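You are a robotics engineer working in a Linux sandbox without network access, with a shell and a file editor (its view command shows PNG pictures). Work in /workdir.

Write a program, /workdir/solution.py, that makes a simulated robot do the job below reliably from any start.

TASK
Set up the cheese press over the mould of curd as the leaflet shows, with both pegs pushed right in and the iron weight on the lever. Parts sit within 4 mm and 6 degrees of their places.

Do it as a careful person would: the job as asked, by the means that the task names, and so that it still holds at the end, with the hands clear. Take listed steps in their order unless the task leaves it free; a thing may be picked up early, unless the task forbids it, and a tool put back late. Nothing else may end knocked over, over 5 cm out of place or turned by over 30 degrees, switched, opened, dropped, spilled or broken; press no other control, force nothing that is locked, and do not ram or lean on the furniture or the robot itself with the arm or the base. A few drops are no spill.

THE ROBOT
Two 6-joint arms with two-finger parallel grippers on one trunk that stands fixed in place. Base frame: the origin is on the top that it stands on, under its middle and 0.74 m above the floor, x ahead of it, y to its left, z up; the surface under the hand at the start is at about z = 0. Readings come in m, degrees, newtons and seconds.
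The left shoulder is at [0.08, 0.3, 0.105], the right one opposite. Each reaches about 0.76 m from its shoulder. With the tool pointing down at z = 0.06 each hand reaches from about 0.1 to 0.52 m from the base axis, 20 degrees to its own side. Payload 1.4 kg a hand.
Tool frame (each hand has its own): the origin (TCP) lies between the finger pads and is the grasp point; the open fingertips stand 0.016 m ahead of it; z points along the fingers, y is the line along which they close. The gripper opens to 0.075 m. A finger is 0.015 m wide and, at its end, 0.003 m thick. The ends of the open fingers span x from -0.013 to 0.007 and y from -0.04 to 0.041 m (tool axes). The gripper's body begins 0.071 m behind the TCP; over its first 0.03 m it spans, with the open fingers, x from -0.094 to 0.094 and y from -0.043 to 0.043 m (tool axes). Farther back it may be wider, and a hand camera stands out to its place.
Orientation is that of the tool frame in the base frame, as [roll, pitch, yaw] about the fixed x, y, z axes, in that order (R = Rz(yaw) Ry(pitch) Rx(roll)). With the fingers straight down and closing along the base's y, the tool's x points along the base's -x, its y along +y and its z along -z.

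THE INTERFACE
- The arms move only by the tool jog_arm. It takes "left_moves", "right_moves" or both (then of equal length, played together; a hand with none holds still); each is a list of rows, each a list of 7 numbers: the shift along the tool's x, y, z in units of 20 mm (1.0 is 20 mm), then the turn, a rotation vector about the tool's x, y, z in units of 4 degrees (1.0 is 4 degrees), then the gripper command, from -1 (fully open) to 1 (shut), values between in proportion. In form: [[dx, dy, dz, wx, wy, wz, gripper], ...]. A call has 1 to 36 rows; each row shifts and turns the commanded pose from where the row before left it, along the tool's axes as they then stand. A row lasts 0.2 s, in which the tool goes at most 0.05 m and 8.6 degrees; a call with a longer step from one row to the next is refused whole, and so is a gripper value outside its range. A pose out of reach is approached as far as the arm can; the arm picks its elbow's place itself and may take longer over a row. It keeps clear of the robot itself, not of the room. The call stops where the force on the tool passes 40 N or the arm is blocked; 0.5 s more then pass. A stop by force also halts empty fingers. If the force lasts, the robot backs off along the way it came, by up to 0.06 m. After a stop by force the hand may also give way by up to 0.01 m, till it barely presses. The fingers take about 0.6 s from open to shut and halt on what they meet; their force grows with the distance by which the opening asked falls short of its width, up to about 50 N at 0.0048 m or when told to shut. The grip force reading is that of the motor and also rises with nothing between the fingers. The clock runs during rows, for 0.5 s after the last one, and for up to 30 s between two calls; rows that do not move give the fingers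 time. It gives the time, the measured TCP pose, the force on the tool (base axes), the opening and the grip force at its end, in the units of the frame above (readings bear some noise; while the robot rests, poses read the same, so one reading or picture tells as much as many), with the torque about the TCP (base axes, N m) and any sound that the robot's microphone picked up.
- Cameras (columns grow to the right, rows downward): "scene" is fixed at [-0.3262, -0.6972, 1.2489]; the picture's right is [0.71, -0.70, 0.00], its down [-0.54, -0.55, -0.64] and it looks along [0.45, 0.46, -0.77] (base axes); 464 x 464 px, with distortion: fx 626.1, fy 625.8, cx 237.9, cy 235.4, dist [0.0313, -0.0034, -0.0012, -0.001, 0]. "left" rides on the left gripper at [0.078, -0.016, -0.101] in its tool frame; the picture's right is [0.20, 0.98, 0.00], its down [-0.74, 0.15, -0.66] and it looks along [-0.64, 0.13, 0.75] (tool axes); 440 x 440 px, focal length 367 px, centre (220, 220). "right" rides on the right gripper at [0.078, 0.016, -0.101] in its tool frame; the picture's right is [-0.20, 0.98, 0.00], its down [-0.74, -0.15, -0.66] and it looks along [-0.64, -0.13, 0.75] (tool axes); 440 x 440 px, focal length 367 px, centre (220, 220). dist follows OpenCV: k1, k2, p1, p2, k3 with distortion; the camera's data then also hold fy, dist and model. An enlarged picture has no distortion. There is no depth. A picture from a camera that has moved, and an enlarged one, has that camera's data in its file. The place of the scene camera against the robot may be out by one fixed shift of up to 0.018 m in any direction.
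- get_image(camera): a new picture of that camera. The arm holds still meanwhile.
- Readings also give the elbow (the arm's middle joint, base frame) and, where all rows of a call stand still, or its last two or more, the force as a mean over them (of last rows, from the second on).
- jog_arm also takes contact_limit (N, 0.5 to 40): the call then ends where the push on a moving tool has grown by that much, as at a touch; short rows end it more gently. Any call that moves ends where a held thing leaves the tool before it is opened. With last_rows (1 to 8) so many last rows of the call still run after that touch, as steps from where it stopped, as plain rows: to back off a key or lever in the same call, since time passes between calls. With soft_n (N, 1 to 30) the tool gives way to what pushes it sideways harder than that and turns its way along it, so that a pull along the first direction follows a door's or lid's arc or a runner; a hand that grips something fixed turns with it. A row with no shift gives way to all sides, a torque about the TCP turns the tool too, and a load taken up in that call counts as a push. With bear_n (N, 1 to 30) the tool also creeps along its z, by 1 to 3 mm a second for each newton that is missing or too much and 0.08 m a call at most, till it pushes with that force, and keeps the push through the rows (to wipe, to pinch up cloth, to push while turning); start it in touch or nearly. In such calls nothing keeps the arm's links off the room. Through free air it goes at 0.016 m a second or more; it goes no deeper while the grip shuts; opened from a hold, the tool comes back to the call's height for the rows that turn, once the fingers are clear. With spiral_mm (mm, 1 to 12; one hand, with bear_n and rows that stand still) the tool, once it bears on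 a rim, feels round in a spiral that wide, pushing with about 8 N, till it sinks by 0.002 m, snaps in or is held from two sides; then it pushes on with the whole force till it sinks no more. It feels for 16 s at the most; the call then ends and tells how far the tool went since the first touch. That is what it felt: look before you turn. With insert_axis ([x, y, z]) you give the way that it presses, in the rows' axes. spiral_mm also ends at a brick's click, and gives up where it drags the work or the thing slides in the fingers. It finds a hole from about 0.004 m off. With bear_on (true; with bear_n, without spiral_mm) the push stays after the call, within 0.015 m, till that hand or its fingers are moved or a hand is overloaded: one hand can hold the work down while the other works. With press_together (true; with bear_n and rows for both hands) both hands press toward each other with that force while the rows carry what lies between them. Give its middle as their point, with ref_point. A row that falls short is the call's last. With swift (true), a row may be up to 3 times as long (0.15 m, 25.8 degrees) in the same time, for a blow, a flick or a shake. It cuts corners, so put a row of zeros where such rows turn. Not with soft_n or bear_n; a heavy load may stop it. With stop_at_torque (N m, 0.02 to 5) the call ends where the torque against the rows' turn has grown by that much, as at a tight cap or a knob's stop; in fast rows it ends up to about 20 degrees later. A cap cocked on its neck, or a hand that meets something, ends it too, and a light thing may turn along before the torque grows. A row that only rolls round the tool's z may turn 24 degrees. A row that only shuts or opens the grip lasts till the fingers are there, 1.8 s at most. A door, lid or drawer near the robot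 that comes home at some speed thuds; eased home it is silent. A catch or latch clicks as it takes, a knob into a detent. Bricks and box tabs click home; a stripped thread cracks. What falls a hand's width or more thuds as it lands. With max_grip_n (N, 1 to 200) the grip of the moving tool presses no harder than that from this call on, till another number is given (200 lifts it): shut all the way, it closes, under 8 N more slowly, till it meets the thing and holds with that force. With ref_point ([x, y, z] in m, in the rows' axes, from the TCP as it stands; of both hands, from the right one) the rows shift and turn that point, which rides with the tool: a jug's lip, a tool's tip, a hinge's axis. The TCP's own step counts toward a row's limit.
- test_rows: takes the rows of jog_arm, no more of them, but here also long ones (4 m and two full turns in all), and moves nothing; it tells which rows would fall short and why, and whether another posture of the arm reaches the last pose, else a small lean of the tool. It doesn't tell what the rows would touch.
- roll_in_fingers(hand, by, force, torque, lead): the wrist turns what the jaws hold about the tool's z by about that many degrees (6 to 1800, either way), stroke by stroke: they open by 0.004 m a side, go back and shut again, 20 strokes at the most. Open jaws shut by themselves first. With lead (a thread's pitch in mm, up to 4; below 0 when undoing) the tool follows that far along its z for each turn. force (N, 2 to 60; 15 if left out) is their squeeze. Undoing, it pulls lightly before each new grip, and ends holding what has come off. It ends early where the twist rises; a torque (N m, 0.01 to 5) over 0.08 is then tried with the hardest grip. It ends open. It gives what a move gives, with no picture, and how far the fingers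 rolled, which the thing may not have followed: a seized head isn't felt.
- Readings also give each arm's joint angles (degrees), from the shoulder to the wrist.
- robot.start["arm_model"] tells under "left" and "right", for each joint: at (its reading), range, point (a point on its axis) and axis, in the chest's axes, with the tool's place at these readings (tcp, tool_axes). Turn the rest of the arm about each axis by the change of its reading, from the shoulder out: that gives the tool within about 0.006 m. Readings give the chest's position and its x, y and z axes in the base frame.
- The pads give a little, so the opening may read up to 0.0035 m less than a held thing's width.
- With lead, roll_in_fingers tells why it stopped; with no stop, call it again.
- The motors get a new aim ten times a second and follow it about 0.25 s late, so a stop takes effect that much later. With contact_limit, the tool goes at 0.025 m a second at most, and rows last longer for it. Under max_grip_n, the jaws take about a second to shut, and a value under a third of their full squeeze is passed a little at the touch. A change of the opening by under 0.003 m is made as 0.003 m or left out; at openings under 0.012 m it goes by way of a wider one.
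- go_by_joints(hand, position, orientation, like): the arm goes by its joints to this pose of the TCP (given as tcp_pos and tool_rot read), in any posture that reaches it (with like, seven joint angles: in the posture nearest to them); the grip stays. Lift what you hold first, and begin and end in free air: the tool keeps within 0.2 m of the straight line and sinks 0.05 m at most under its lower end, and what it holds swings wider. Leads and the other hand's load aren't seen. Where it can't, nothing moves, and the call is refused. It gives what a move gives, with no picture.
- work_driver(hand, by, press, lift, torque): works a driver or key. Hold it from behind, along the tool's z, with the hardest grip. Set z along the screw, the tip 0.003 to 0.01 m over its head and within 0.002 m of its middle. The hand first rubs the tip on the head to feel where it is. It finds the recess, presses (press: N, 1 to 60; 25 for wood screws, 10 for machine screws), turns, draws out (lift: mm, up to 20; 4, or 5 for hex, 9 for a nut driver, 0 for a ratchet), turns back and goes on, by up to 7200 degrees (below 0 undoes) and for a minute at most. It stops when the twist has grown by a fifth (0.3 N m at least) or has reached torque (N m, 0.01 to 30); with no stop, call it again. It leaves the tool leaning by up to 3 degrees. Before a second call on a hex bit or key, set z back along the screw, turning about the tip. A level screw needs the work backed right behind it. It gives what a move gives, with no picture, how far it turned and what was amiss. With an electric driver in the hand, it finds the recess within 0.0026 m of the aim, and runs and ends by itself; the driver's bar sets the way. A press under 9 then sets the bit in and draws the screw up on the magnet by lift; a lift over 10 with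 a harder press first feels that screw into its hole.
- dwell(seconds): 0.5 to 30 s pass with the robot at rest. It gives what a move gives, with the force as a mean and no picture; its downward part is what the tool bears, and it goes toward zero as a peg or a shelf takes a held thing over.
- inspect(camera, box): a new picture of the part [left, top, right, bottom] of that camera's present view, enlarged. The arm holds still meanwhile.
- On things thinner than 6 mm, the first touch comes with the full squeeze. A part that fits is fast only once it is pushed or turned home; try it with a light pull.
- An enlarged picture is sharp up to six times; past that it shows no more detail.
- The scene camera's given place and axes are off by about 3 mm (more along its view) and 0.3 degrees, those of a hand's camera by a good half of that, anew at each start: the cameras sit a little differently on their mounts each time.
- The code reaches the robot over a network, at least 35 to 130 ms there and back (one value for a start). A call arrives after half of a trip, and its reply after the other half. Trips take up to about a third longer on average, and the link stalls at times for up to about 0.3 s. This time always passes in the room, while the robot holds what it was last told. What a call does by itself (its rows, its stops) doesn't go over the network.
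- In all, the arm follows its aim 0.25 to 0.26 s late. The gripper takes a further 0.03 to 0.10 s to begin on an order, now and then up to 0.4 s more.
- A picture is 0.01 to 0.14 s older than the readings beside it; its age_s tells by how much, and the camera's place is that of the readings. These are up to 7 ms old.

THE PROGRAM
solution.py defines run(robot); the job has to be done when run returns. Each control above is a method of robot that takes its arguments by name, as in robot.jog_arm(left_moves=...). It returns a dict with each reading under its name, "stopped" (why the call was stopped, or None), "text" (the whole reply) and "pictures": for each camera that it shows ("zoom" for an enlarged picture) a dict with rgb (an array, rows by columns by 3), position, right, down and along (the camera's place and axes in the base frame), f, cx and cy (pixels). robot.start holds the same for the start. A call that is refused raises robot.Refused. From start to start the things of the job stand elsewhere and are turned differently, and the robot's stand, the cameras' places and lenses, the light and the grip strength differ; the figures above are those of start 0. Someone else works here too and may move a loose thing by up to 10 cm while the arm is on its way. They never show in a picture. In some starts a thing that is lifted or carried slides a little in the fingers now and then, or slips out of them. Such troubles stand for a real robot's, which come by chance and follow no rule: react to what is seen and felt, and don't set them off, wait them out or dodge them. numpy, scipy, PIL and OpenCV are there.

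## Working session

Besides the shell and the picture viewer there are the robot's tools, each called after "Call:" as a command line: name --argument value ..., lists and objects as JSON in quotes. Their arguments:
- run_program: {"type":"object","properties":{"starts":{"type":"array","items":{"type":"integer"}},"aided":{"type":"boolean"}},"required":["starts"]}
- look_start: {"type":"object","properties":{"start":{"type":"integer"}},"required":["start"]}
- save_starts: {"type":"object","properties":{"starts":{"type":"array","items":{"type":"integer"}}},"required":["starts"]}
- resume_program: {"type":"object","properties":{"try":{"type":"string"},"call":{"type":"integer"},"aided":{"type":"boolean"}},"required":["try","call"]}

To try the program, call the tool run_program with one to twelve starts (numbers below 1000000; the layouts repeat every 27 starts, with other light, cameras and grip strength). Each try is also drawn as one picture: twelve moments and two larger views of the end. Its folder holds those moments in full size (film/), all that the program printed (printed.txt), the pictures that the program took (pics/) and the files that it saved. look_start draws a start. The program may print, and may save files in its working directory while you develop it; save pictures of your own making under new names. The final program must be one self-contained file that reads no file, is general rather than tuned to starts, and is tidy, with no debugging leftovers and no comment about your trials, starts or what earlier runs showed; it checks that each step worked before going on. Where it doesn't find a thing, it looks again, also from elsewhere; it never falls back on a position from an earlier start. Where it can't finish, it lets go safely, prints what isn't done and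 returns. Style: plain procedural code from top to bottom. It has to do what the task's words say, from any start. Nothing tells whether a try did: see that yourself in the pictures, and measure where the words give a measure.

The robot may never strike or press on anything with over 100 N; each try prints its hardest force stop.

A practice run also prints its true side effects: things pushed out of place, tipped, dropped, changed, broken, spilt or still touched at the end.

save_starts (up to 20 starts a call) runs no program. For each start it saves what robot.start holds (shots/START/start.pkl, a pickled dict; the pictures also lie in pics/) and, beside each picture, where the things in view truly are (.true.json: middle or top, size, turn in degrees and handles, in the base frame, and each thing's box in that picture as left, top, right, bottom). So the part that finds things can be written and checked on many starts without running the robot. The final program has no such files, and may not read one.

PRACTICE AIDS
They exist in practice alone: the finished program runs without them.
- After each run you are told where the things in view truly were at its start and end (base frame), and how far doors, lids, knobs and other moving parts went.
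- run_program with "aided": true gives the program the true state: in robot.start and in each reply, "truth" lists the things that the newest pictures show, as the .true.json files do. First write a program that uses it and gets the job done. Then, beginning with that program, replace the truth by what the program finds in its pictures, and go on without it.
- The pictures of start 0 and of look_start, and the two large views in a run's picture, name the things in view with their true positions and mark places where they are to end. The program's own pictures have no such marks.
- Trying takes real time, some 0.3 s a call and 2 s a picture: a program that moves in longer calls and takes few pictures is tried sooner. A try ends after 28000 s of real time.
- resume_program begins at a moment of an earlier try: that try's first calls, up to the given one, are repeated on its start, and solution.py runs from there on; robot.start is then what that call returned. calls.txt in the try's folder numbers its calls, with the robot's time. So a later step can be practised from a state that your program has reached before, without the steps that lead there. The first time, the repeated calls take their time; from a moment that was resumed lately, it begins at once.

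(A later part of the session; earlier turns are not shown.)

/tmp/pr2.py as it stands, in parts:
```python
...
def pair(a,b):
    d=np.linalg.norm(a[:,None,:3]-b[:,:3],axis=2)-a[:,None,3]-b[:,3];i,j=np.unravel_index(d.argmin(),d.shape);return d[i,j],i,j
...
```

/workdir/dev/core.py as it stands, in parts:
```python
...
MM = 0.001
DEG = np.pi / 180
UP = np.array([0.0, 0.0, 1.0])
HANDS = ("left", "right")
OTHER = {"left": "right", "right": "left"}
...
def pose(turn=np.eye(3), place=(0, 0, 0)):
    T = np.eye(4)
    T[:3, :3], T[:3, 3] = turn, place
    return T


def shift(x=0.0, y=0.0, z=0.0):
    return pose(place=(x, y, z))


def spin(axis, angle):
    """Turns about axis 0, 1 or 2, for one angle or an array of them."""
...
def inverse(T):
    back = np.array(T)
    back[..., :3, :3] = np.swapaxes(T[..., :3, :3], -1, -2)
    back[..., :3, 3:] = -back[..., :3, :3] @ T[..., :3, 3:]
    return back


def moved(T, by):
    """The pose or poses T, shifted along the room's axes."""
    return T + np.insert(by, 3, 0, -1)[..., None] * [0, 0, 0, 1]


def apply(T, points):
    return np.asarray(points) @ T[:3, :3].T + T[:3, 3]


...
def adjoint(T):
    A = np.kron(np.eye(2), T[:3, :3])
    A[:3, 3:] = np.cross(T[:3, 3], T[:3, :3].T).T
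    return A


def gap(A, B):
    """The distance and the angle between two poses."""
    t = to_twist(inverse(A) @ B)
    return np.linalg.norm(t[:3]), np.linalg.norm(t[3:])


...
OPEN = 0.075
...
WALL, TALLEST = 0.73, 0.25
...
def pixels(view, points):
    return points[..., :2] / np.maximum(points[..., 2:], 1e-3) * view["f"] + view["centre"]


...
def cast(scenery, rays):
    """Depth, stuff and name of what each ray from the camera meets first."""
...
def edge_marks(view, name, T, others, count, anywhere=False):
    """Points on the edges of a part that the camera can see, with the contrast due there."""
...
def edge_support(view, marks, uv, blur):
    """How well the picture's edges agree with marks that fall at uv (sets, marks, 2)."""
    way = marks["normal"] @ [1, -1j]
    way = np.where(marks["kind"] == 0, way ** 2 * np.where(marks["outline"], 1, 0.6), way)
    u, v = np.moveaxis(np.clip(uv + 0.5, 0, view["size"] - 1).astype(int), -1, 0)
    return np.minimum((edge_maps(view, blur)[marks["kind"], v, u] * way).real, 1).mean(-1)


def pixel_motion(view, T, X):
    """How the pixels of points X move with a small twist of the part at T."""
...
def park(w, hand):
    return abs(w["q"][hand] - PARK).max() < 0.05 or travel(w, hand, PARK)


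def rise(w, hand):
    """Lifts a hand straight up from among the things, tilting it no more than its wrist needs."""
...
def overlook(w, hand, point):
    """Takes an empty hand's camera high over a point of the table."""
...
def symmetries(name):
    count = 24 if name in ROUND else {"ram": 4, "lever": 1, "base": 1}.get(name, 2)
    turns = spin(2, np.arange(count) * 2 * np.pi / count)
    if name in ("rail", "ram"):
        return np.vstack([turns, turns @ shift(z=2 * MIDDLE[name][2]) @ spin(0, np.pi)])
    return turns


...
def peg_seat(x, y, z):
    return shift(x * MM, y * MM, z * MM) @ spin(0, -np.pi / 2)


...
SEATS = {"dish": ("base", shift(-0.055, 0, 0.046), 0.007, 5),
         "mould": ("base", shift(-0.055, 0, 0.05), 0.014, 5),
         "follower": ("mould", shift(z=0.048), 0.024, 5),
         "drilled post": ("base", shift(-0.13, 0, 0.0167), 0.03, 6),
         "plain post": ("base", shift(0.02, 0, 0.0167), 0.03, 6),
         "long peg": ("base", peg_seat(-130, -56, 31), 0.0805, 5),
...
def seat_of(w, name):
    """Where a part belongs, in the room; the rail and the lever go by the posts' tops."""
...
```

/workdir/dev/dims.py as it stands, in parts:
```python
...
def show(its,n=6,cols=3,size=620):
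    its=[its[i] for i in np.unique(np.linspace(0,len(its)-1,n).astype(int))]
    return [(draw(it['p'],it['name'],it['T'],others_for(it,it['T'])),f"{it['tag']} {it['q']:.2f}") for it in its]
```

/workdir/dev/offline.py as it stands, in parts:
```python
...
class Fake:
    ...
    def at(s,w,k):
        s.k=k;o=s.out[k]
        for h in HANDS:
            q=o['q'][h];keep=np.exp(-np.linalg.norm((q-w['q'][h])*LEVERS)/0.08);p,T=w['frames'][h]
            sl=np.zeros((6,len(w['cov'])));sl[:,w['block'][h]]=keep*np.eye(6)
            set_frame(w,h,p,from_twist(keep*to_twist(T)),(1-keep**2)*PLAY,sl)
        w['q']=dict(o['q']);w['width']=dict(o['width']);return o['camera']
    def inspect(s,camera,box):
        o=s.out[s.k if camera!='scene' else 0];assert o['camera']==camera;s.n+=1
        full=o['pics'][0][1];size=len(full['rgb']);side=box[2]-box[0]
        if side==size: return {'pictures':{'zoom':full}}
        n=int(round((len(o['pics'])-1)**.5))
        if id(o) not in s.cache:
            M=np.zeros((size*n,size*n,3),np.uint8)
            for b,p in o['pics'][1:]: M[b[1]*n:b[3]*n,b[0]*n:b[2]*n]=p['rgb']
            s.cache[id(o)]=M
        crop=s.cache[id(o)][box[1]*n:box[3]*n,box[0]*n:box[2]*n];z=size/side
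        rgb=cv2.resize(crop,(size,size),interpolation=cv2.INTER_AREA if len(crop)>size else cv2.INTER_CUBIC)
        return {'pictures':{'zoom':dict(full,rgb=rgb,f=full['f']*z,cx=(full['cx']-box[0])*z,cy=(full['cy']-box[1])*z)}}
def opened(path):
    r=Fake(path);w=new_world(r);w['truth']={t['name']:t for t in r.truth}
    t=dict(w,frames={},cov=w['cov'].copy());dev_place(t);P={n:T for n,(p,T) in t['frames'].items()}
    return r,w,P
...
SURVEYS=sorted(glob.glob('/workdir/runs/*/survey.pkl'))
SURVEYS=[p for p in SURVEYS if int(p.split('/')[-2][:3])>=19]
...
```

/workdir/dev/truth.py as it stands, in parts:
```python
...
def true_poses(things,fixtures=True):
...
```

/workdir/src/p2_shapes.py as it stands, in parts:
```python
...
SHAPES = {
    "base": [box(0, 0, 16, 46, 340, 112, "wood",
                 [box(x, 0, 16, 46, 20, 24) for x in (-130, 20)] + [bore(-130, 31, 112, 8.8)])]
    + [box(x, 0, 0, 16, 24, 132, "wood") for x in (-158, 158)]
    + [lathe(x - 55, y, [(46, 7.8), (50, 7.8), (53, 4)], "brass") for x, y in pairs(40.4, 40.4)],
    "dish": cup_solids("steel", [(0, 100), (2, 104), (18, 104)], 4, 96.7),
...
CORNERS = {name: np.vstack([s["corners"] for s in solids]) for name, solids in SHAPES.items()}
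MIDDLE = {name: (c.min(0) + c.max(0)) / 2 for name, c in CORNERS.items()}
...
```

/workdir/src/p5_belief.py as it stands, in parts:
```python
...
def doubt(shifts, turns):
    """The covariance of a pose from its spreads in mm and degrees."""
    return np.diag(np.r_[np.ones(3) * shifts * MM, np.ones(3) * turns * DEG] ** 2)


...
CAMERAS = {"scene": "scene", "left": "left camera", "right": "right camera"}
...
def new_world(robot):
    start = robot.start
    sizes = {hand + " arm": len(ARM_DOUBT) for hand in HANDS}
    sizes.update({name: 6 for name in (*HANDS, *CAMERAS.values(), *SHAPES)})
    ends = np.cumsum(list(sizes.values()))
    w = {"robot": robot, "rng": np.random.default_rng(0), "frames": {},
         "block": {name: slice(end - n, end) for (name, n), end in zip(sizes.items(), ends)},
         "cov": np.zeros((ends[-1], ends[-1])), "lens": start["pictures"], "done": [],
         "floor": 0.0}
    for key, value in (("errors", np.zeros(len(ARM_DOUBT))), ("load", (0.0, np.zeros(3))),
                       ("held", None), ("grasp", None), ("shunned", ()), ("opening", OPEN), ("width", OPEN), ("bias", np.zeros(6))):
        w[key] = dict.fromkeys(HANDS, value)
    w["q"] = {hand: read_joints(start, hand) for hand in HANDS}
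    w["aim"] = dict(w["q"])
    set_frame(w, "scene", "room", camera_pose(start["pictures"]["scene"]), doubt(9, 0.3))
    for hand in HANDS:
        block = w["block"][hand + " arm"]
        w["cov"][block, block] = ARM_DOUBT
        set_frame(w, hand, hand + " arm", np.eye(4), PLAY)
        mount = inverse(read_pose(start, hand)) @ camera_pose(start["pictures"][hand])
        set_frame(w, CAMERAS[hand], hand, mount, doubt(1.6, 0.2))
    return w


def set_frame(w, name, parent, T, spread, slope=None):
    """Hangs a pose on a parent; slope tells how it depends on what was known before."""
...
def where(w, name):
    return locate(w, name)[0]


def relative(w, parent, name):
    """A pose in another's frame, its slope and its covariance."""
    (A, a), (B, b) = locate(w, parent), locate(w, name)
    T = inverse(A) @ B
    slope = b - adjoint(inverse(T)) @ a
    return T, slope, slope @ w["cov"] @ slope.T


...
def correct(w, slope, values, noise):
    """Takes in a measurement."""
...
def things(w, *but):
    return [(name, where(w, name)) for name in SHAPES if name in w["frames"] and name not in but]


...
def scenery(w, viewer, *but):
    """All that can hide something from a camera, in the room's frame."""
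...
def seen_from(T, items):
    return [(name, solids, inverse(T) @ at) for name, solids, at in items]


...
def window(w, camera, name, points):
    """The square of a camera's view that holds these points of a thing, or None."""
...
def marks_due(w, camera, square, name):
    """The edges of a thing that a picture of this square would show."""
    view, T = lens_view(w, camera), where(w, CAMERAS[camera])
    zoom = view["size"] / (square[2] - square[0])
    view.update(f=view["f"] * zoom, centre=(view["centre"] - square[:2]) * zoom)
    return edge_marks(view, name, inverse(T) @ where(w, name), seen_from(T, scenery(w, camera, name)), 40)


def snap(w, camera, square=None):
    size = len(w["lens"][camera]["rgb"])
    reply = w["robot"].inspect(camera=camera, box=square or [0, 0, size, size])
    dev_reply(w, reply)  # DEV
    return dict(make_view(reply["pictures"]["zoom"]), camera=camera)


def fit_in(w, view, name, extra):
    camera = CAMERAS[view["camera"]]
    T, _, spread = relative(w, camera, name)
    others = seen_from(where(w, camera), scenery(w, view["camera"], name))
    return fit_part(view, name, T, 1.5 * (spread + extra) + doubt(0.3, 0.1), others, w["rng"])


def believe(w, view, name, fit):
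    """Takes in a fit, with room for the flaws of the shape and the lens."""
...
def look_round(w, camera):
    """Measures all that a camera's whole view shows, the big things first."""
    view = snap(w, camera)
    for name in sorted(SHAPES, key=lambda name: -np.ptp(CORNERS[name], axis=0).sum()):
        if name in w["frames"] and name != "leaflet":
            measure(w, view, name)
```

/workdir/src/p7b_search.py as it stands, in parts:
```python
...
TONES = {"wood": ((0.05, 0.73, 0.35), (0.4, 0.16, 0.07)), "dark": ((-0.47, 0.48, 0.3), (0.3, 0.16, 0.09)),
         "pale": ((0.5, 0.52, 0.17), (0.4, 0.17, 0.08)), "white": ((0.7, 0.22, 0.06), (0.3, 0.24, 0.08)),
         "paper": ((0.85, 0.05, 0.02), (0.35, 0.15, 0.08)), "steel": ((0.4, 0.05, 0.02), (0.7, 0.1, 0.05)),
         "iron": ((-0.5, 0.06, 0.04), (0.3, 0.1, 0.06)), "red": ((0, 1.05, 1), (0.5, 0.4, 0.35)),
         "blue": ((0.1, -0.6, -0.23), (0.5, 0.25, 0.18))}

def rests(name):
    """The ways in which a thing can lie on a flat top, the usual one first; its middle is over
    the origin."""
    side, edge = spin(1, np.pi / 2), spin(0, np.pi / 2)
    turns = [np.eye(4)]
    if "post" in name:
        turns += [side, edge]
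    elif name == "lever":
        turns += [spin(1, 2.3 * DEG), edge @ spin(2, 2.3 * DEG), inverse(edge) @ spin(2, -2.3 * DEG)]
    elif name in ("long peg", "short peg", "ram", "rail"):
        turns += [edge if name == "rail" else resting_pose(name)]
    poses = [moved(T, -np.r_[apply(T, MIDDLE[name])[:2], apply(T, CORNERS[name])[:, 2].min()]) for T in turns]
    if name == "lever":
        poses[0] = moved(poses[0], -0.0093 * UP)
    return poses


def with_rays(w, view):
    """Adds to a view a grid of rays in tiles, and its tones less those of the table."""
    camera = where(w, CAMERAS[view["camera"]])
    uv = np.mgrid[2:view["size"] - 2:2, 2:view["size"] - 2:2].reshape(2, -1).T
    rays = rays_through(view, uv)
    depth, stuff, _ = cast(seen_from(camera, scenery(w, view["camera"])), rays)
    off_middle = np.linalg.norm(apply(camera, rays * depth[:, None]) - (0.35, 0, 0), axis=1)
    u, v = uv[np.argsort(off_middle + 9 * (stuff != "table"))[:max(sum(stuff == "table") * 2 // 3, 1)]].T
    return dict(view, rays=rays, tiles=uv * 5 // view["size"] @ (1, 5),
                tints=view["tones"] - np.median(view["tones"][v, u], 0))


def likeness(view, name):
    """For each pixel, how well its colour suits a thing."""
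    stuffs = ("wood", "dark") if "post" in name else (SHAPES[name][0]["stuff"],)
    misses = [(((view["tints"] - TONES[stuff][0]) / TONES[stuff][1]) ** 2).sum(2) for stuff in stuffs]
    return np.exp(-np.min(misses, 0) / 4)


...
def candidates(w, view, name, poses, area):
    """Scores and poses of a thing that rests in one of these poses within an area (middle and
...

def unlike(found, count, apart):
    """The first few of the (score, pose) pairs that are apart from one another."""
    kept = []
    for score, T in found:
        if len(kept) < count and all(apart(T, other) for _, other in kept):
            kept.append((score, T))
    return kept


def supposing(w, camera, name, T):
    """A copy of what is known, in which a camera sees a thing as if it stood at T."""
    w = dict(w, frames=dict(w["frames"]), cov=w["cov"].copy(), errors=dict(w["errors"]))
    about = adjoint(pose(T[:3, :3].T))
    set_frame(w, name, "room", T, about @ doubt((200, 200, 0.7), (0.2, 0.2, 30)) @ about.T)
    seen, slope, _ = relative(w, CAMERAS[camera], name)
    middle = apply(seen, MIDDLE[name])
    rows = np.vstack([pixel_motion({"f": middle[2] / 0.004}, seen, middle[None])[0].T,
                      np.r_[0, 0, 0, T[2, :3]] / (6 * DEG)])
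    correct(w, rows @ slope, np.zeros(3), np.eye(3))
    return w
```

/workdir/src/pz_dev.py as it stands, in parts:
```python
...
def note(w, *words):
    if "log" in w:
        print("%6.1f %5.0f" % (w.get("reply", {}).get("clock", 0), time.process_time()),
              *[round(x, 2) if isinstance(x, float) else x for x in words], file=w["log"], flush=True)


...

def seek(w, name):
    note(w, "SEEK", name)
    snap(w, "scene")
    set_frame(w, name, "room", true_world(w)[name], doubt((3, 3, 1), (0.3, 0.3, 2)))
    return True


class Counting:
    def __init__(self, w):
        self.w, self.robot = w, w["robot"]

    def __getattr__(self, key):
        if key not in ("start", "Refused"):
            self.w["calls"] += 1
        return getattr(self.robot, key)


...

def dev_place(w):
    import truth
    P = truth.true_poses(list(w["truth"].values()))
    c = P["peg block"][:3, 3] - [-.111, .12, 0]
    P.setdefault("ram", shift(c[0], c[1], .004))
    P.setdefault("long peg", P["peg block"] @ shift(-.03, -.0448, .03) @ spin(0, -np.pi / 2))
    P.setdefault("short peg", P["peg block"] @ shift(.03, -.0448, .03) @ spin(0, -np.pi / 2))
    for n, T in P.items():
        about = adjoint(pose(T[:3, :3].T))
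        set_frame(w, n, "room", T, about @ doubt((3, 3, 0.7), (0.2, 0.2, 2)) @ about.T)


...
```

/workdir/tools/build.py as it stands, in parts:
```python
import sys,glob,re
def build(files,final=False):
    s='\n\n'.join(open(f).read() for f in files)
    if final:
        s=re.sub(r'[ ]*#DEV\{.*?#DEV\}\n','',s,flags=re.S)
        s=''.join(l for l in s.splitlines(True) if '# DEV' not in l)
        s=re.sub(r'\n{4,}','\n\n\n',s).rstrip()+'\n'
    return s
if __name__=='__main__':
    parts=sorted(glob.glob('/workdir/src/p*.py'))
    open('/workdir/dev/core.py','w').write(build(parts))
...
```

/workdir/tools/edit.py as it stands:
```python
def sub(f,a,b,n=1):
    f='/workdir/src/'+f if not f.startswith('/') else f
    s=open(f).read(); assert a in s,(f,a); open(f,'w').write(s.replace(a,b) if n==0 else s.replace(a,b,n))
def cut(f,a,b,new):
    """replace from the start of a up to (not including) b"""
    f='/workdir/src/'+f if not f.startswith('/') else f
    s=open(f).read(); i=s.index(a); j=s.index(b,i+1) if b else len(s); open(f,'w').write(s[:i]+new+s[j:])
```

View /workdir/v/a.png

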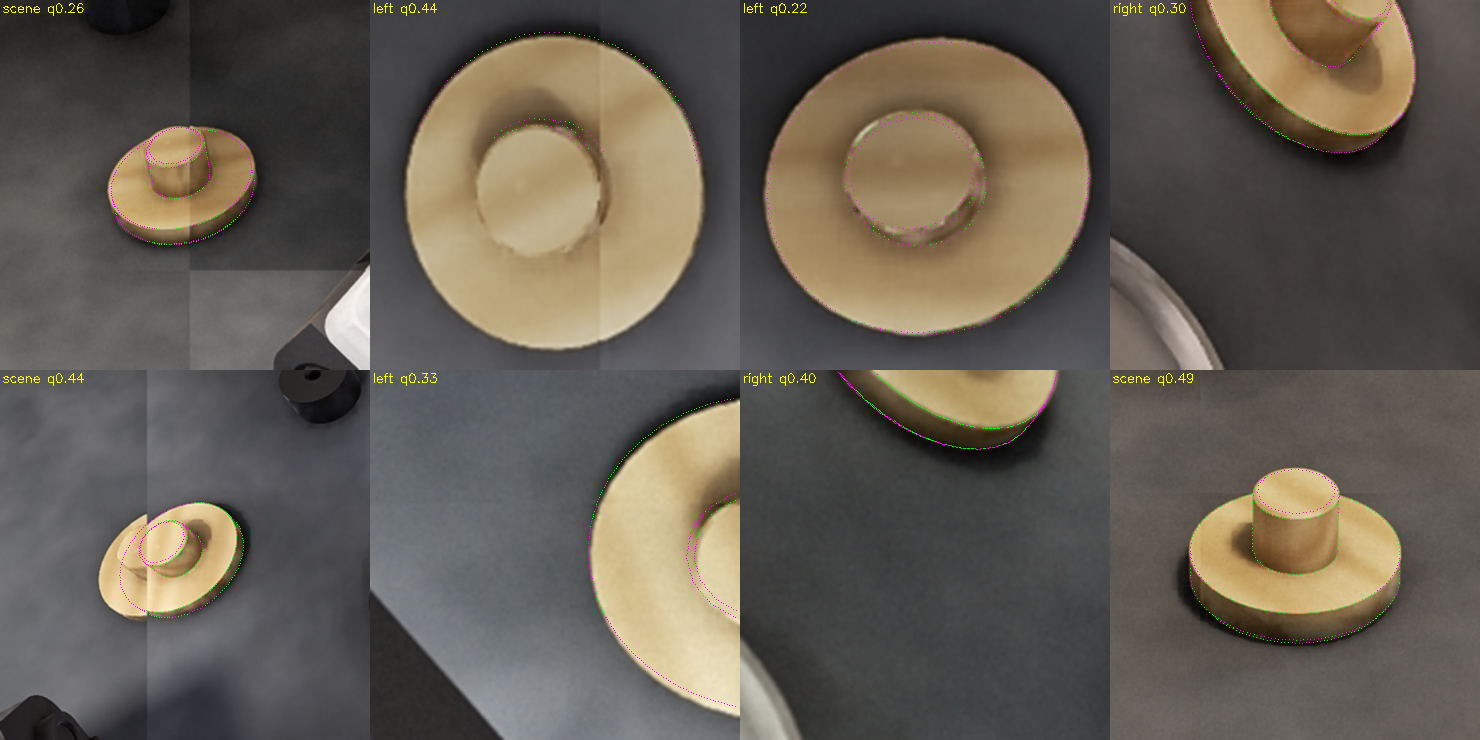

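```bash
cd /workdir; export OMP_NUM_THREADS=1 OPENBLAS_NUM_THREADS=1; cp -r src bak/src_1520; git status >/dev/null 2>&1; mv src/p7b_search.py src/p8b_search.py; python3 - <<'E'
import sys;sys.path.insert(0,'tools')
from edit import sub,cut
F='p8b_search.py'
sub(F,'def rests(name):','''# The most distinct things come first, and holders before what they hold.
SEARCH_ORDER = ("leaflet", "base", *POSTS, "mould", "peg block", "rack", "lever", "cradle", "rail",
                "dish", "follower", "weight", "ram", "long peg", "short peg")
TABLE_AREA = ((0.36, 0), (0.38, 0.9))
FOUND = 0.17


def rests(name):''')
sub(F,'''    return dict(view, rays=rays, tiles''','''    return dict(view, uv=uv, rays=rays, tiles''')
sub(F,'''def likeness(view, name):
    """For each pixel, how well its colour suits a thing."""
    stuffs = ("wood", "dark") if "post" in name else (SHAPES[name][0]["stuff"],)
    misses = [(((view["tints"] - TONES[stuff][0]) / TONES[stuff][1]) ** 2).sum(2) for stuff in stuffs]
    return np.exp(-np.min(misses, 0) / 4)
''','''def likeness(tints, name):
    """How well colours suit a thing; either post may be of either wood."""
    stuffs = ("wood", "dark") if name in POSTS else (SHAPES[name][0]["stuff"],)
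    misses = [(((tints - TONES[stuff][0]) / TONES[stuff][1]) ** 2).sum(-1) for stuff in stuffs]
    return np.exp(-np.min(misses, 0) / 4)
''')
sub(F,'likeness(view, name)\n','likeness(view["tints"], name)\n')
cut(F,'def unlike','def supposing','''def unlike(found, name, count, far, turn):
    """The first few of the (score, pose) pairs that lie or are turned this far apart."""
    kept, middle = [], shift(*MIDDLE[name])
    for score, T in found:
        if len(kept) < count and all(np.greater(gap(T @ middle, U @ middle), (far, turn)).any() for U in kept):
            kept.append(T)
    return kept


''')
cut(F,'def supposing',None,'''def draft(w):
    """A copy of what is known, to try a guess on."""
    return dict(w, frames=dict(w["frames"]), cov=w["cov"].copy(), errors=dict(w["errors"]))


def supposing(w, camera, name, T):
    """A draft in which a camera sees a thing as if it rested at T."""
    w, about = draft(w), adjoint(pose(T[:3, :3].T))
    set_frame(w, name, "room", T, about @ doubt((200, 200, 0.7), (0.2, 0.2, 30)) @ about.T)
    seen, slope, _ = relative(w, CAMERAS[camera], name)
    middle = apply(seen, MIDDLE[name])
    rows = np.vstack([pixel_motion({"f": middle[2] / 0.004}, seen, middle[None])[0].T,
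                      np.r_[0, 0, 0, T[2, :3]] / (6 * DEG)])
    correct(w, rows @ slope, np.zeros(3), np.eye(3))
    return w


def weigh(w, view, name):
    """Fits a thing in a draft; tells how well its edges and colour agree, and the colour."""
    fit = fit_in(w, view, name, 0)
    if not fit or fit["length"] < 150:
        return {"worth": 0}
    believe(w, view, name, fit)
    camera = where(w, CAMERAS[view["camera"]])
    others = seen_from(camera, scenery(w, view["camera"], name))
    T = inverse(camera) @ where(w, name)
    marks = edge_marks(view, name, T, others, 100)
    _, stuff, owner = cast(others + [(name, SHAPES[name], T)], view["rays"])
    u, v = view["uv"][(owner == name) & (stuff == SHAPES[name][0]["stuff"])].T
    if len(u) < 20 or len(marks["X"]) < 12:
        return {"worth": 0}
    support = edge_support(view, marks, pixels(view, marks["X"]), 2)
    tint = likeness(view["tints"][v, u], name).mean()
    dev_weigh(w, view, name, fit, support, tint)  # DEV
    return {"worth": fit["quality"] * support * tint, "draft": w, "tint": np.median(view["tints"][v, u], 0)}


def close_up(w, camera, name):
    """An enlarged view of where a thing is thought to be; None if it wouldn't show."""
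    square = window(w, camera, name, CORNERS[name])
    if square and marks_due(w, camera, square, name)["length"].sum() > 150:
        return with_rays(w, snap(w, camera, square))
    return None


def homes(w, name):
    """Drafts with a thing in each of the places that are made for it."""
    places = []
    if name == "cradle" and "lever" in w["frames"]:
        lever = where(w, "lever")
        heading = spin(2, np.arctan2(lever[1, 0], lever[0, 0]))
        places = [("room", shift(*lever[:2, 3]) @ heading, doubt((8, 1, 0.5), (0.2, 0.2, 1)))]
    elif name == "ram":
        places = [("rack", shift(x, 0, 0.004), doubt(1, 1.5)) for x in (0.07, 0, -0.07)]
    elif name in ("long peg", "short peg"):
        places = [("peg block", spin(2, turn) @ peg_seat(x, -45, 30), doubt((1, 1, 3), (2, 2, 0)))
                  for turn in (0, np.pi) for x in (-30, 30)]
    if name == w["step"]:
        anchor = SEATS[name][0]
        places.append((anchor, inverse(where(w, anchor)) @ seat_of(w, name), doubt(4, 2)))
    drafts = []
    for parent, T, spread in places:
        if parent == "room" or parent in w["frames"]:
            drafts.append(draft(w))
            set_frame(drafts[-1], name, parent, T, spread)
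    return drafts


def guesses(w, view, name):
    """Weighs the places where a thing may be in a view: its homes, the table, the base's top."""
    camera, poses = view["camera"], rests(name)
    for trial in homes(w, name):
        close = close_up(trial, camera, name)
        yield [weigh(trial, close, name)] if close else []
    searches = [(poses[:1], TABLE_AREA), (poses[1:], TABLE_AREA)]
    if name in SEATS and "base" in w["frames"]:
        searches.append(([moved(T, 0.046 * UP) for T in poses], (where(w, "base")[:2, 3], 0.17)))
    for poses, area in searches:
        found = [pair for pair in candidates(w, view, name, poses, area) if pair[0] > 0.16]
        for T in unlike(found, name, 3, 0.04, np.inf):
            close, middle = close_up(supposing(w, camera, name, T), camera, name), apply(T, MIDDLE[name])
            rest = [moved(pose, np.r_[-middle[:2], 0] * 0) for pose in poses]
            near = candidates(w, close, name, rest, (middle[:2], 0.03)) if close else []
            yield [weigh(supposing(w, camera, name, U), close, name) for U in unlike(near, name, 4, 0.01, 0.3)]


def accept(w, name, guess):
    w.update({key: guess["draft"][key] for key in ("frames", "cov", "errors")})
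    w["tints"].setdefault(name, []).append(guess["tint"])


def find_in(w, camera, names):
    """Searches a camera's view for things; tells which were found."""
    view, found = with_rays(w, snap(w, camera)), []
    for name in names:
        best = {"worth": 0}
        for some in guesses(w, view, name):
            best = max([best] + some, key=lambda guess: guess["worth"])
            if best["worth"] > 1.5 * FOUND:
                break
        note(w, "find", camera, name, best["worth"], dev_error(best["draft"], name) if best["worth"] else "")  # DEV
        if best["worth"] > FOUND:
            accept(w, name, best)
            found.append(name)
    return found


def look_from_above(w, spots, middle, visited):
    """Takes a hand's camera high over the spot that is least like the visited ones."""
    spots = np.vstack([np.reshape(spots, (-1, 2)), w["rng"].uniform((0.1, -0.8), (0.65, 0.8), (300 * (not spots), 2))])
    costs = sum(np.exp(-((spots - spot) ** 2).sum(1) / 0.2 ** 2) for spot in visited)
    spot = spots[np.argmin(costs + ((spots - middle) ** 2).sum(1) / 0.7 ** 2)]
    visited.append(spot)
    hand = "left" if spot[1] + w["rng"].normal(0, 0.08) > 0 else "right"
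    hand = OTHER[hand] if w["held"][hand] else hand
    if not w["held"][OTHER[hand]]:
        park(w, OTHER[hand])
    w["opening"][hand] = OPEN
    overlook(w, hand, np.r_[spot, 0.04])
    look_round(w, hand)
    return hand


def forget(w, name):
    for other, (parent, _) in list(w["frames"].items()):
        if parent == name:
            forget(w, other)
    w["frames"].pop(name)
    w["tints"].pop(name)


def confirm(w, camera, name):
    """Checks a find from another side, and forgets it if it plainly isn't there."""
    view = close_up(w, camera, name)
    guess = weigh(draft(w), view, name) if view else {}
    note(w, "confirm", camera, name, guess.get("worth"))  # DEV
    if "draft" in guess and guess["worth"] > 0.6 * FOUND:
        accept(w, name, guess)
    elif "draft" in guess and guess["worth"] < 0.15 * FOUND:
        forget(w, name)


def find_all(w):
    """Looks over the table till each thing has been seen from two sides."""
    find_in(w, "scene", SEARCH_ORDER)
    visited = []
    for attempt in range(16):
        unsure = [name for name in SEARCH_ORDER if len(w["tints"].get(name, ())) < 2]
        if not unsure:
            break
        spots = [where(w, name)[:2, 3] for name in unsure if name in w["frames"]]
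        middle = (0.36, np.mean([T[1, 3] for _, T in things(w)] + [0]))
        hand = look_from_above(w, spots if len(spots) == len(unsure) or attempt % 2 == 0 else [], middle, visited)
        for name in unsure:
            if name in w["frames"]:
                confirm(w, hand, name)
        for name in find_in(w, hand, [name for name in SEARCH_ORDER if name not in w["frames"]]):
            confirm(w, "scene", name)
    if all(post in w["frames"] for post in POSTS):
        drilled, plain = (np.mean(w["tints"][post], 0) @ (1, 3, -3) for post in POSTS)
        note(w, "POSTS", drilled, plain)  # DEV
        if drilled > plain:
            for table in (w["frames"], w["block"]):
                table[POSTS[0]], table[POSTS[1]] = table[POSTS[1]], table[POSTS[0]]


def seek(w, name):
    """Looks for a thing that isn't where it was: from where the cameras are, then from above."""
    note(w, "SEEK", name)  # DEV
    if any(find_in(w, camera, [name]) for camera in (*HANDS, "scene")):
        return True
    for hand in HANDS:
        if not w["held"][hand]:
            rise(w, hand)
            park(w, hand)
    middle, visited = where(w, name)[:2, 3] if name in w["frames"] else (0.36, 0), []
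    w["floor"] = TALLEST
    found = find_in(w, "scene", [name]) or any(
        find_in(w, look_from_above(w, [], middle, visited), [name]) for _ in range(12))
    w["floor"] = 0.0
    return bool(found)
''')
sub(F,'''            rest = [moved(pose, np.r_[-middle[:2], 0] * 0) for pose in poses]
            near = candidates(w, close, name, rest, (''','''            near = candidates(w, close, name, poses, (''')
sub('p5_belief.py','''"done": [],
         "floor": 0.0}''','''"done": [],
         "floor": 0.0, "step": None, "tints": {}}''')
cut('pz_dev.py','def seek(w','class Counting','''def dev_error(w, name):
    if not w.get("truth"):
        return ""
    P = dev_poses(w)
    A = where(w, name)
    out = []
    for other in (POSTS if name in POSTS else [name]):
        if other in P:
            S = spin(2, np.array([0, np.pi])) if name in ("peg block", "rack", "cradle") else np.eye(4)[None] if name == "leaflet" else symmetries(name)
            out.append((np.linalg.norm(apply(A, MIDDLE[name]) - apply(P[other], MIDDLE[name])), min(gap(A @ s, P[other])[1] for s in S), other == name))
    if not out:
        return "?"
    far, turn, same = min(out)
    return "%s %.0fmm %.0fd%s" % ("ok" if far < 0.045 and turn < 15 * DEG else "WRONG", far / MM, turn / DEG, "" if same else " other")


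def dev_weigh(w, view, name, fit, support, tint):
    note(w, "   weigh", w.get("calls"), view["camera"], name, "%.2f = q%.2f e%.2f t%.2f n%d" % (fit["quality"] * support * tint, fit["quality"], support, tint, fit["length"]), dev_error(w, name))


''')
cut('pz_dev.py','def dev_place(w','    for n, T in P.items():','''def dev_poses(w):
    import truth
    P = truth.true_poses(list(w["truth"].values()))
    if "peg block" in P:
        c = P["peg block"][:3, 3] - [-.111, .12, 0]
        P.setdefault("ram", shift(c[0], c[1], .004))
        P.setdefault("long peg", P["peg block"] @ shift(-.03, -.0448, .03) @ spin(0, -np.pi / 2))
        P.setdefault("short peg", P["peg block"] @ shift(.03, -.0448, .03) @ spin(0, -np.pi / 2))
    return P


def dev_place(w):
    P = dev_poses(w)
''')
sub('/workdir/dev/offline.py',"for b,p in o['pics'][1:]: M[b[1]*n:b[3]*n,b[0]*n:b[2]*n]=p['rgb']",
"""M=cv2.resize(full['rgb'],None,fx=n,fy=n,interpolation=cv2.INTER_CUBIC)
            for b,p in o['pics'][1:]:
                k=full['f']*n/p['f'];A=np.array([[k,0,full['cx']*n-k*p['cx']+.5*k-.5],[0,k,full['cy']*n-k*p['cy']+.5*k-.5]])
                m=cv2.warpAffine(np.ones((size,size),np.uint8),A,M.shape[:2],flags=cv2.INTER_NEAREST)>0
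                t=cv2.warpAffine(p['rgb'],A,M.shape[:2],flags=cv2.INTER_CUBIC,borderMode=cv2.BORDER_REPLICATE)[m].astype(float)
                M[m]=np.clip(t*M[m].mean(0)/t.mean(0),0,255)""")
E
python3 tools/build.py dev; cat > /tmp/s7.py <<'E'
import sys;sys.path.insert(0,'/workdir/dev')
from offline import *
core.dev_fit=lambda *a:None
for path in SURVEYS[int(sys.argv[1])::2]:
    r,w,P=opened(path);w['log']=open('/tmp/find%s.txt'%path[-13:-11],'w');t=time.time();o=[]
    for k in range(len(r.out)):
        cam=r.at(w,k)
        if k: look_round(w,cam)
        for n in SEARCH_ORDER:
            if n in w['frames'] and len(w['tints'][n])<2: confirm(w,cam,n)
        f=find_in(w,cam,[n for n in SEARCH_ORDER if n not in w['frames']]);o.append(len(f))
    print(path[-19:-11],o,'%.0fs'%(time.time()-t),r.n,'missing',[n for n in SEARCH_ORDER if n not in w['frames']],[(n,dev_error(w,n)) for n in SEARCH_ORDER if n in w['frames'] and 'WRONG' in dev_error(w,n)],flush=True)
E
python3 /tmp/s7.py 0 & python3 /tmp/s7.py 1; wait
```

```text
_start24 [10, 0, 0, 0, 2] 127s 114 missing ['cradle', 'follower', 'ram', 'short peg'] [('lever', 'WRONG 247mm 29d')]
_start11 [10, 2, 1, 2, 3] 155s 141 missing ['weight', 'ram', 'short peg'] [('leaflet', 'WRONG 396mm 92d')]
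_start30 [13, 1, 0, 0, 1] 111s 91 missing ['follower'] []
_start31 [6, 3, 0, 1, 2] 158s 129 missing ['dish', 'follower', 'ram', 'short peg'] []
_start33 [11, 1, 0, 2, 0] 103s 95 missing ['follower', 'ram'] []
_start41 [8, 0, 0, 0, 5] 204s 142 missing ['follower', 'weight', 'ram'] []
```

```bash
cd /workdir; cat > /tmp/ws.py <<'E'
import sys,re,glob
from collections import defaultdict
T=defaultdict(list);F=defaultdict(list)
for f in sys.argv[1:]:
    best={}
    for l in open(f):
        m=re.search(r'weigh \S+ (\S+) (.*?) (-?\d\.\d\d) = q(\S+) e(\S+) t(\S+) n(\d+) (\S+)',l)
        if m:
            cam,n,wo,q,e,t,L,ok=m.groups();k=(n,ok=='ok');v=(float(wo),float(q),float(e),float(t),int(L))
            if ok!='?': best[k]=max(best.get(k,v),v)
        elif ' find ' in l or ' confirm ' in l:
            for (n,ok),v in best.items():
                if ok: T[n].append(v)
                elif (n,True) not in best: F[n].append(v)
            best={}
for n in T|F:
    t=sorted(T[n]);f=sorted(F[n])[::-1]
    s=lambda v:'%.2f(%.2f %.2f %.2f %d)'%v
    print('%-9s'%n[:9],'T',' '.join('%.2f'%v[0] for v in t[::max(1,len(t)//12)]).replace('0.','.'),'med',s(t[len(t)//2]) if t else '','| F',' '.join(s(v) for v in f[:2]))
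E
python3 /tmp/ws.py /tmp/find??.txt
```

```text
base      T .22 .26 .27 .29 .33 .34 .41 .41 .41 .45 .46 .47 med 0.41(0.75 0.71 0.76 1282) | F 
drilled p T .15 .18 .29 .30 .31 .32 .34 .34 .35 .36 .41 med 0.32(0.66 0.70 0.70 1462) | F 
plain pos T .26 .27 .27 .29 .30 .33 .39 .48 med 0.30(0.52 0.73 0.78 558) | F 
peg block T .01 .02 .08 .16 .17 .18 .19 .19 .25 .26 .30 .31 .34 med 0.19(0.47 0.58 0.71 1687) | F 0.11(0.60 0.62 0.30 411) 0.07(0.49 0.61 0.24 297)
rack      T .10 .18 .21 .25 .27 .28 .29 .30 .30 .31 .31 med 0.28(0.66 0.64 0.67 1920) | F 0.01(0.27 0.19 0.21 2232)
lever     T .15 .16 .19 .22 .25 .29 .31 .32 .35 .36 .40 med 0.29(0.57 0.68 0.75 705) | F 0.04(0.26 0.31 0.52 996) 0.02(0.21 0.19 0.50 1011)
cradle    T .07 .07 .13 .16 .18 .19 .19 .20 .23 .23 .24 .25 .26 med 0.19(0.56 0.67 0.50 1332) | F 0.01(0.18 0.31 0.19 1516) 0.00(0.16 0.26 0.10 873)
follower  T .04 .07 .09 .10 .10 .11 .11 .17 med 0.10(0.35 0.51 0.54 1881) | F 0.04(0.17 0.32 0.67 405) 0.03(0.18 0.37 0.50 651)
weight    T .01 .01 .03 .04 .04 .04 .11 .12 .15 .15 .15 .20 .24 .25 .26 .29 .32 .34 med 0.15(0.44 0.41 0.82 1278) | F 0.03(0.17 0.27 0.60 676) 0.01(0.14 0.22 0.34 957)
ram       T .05 .06 .06 .09 .10 .11 .12 .14 .15 .16 .20 med 0.11(0.43 0.34 0.78 876) | F 0.13(0.54 0.53 0.43 336) 0.13(0.46 0.44 0.63 630)
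long peg  T .05 .07 .32 .33 .35 .36 .36 .38 .44 .46 med 0.36(0.56 0.85 0.76 327) | F 0.08(0.46 0.51 0.34 753) 0.06(0.40 0.44 0.32 861)
short peg T .06 .10 .15 .33 .36 .39 .47 med 0.33(0.63 0.87 0.61 199) | F 0.01(0.17 0.41 0.17 195) 0.00(0.10 0.35 0.14 198)
mould     T -.00 .20 .21 .22 .22 .23 .24 .25 .27 .27 .29 .31 .39 med 0.24(0.55 0.63 0.70 2616) | F 0.01(0.13 0.13 0.43 1183) 0.01(0.09 0.11 0.55 1467)
dish      T .24 .33 .41 .42 .48 .51 .52 med 0.42(0.77 0.70 0.78 1120) | F 0.08(0.24 0.41 0.84 459) 0.05(0.23 0.56 0.40 531)
rail      T .18 .20 .24 .38 .39 .43 .43 .50 .51 med 0.39(0.74 0.77 0.69 787) | F 0.16(0.58 0.45 0.61 1386) 0.14(0.51 0.52 0.54 1116)
leaflet   T .25 .26 .30 .34 .37 .41 .48 .50 .67 med 0.37(0.74 0.72 0.69 1032) | F 0.28(0.61 0.59 0.79 1041) 0.05(0.29 0.28 0.69 963)
```

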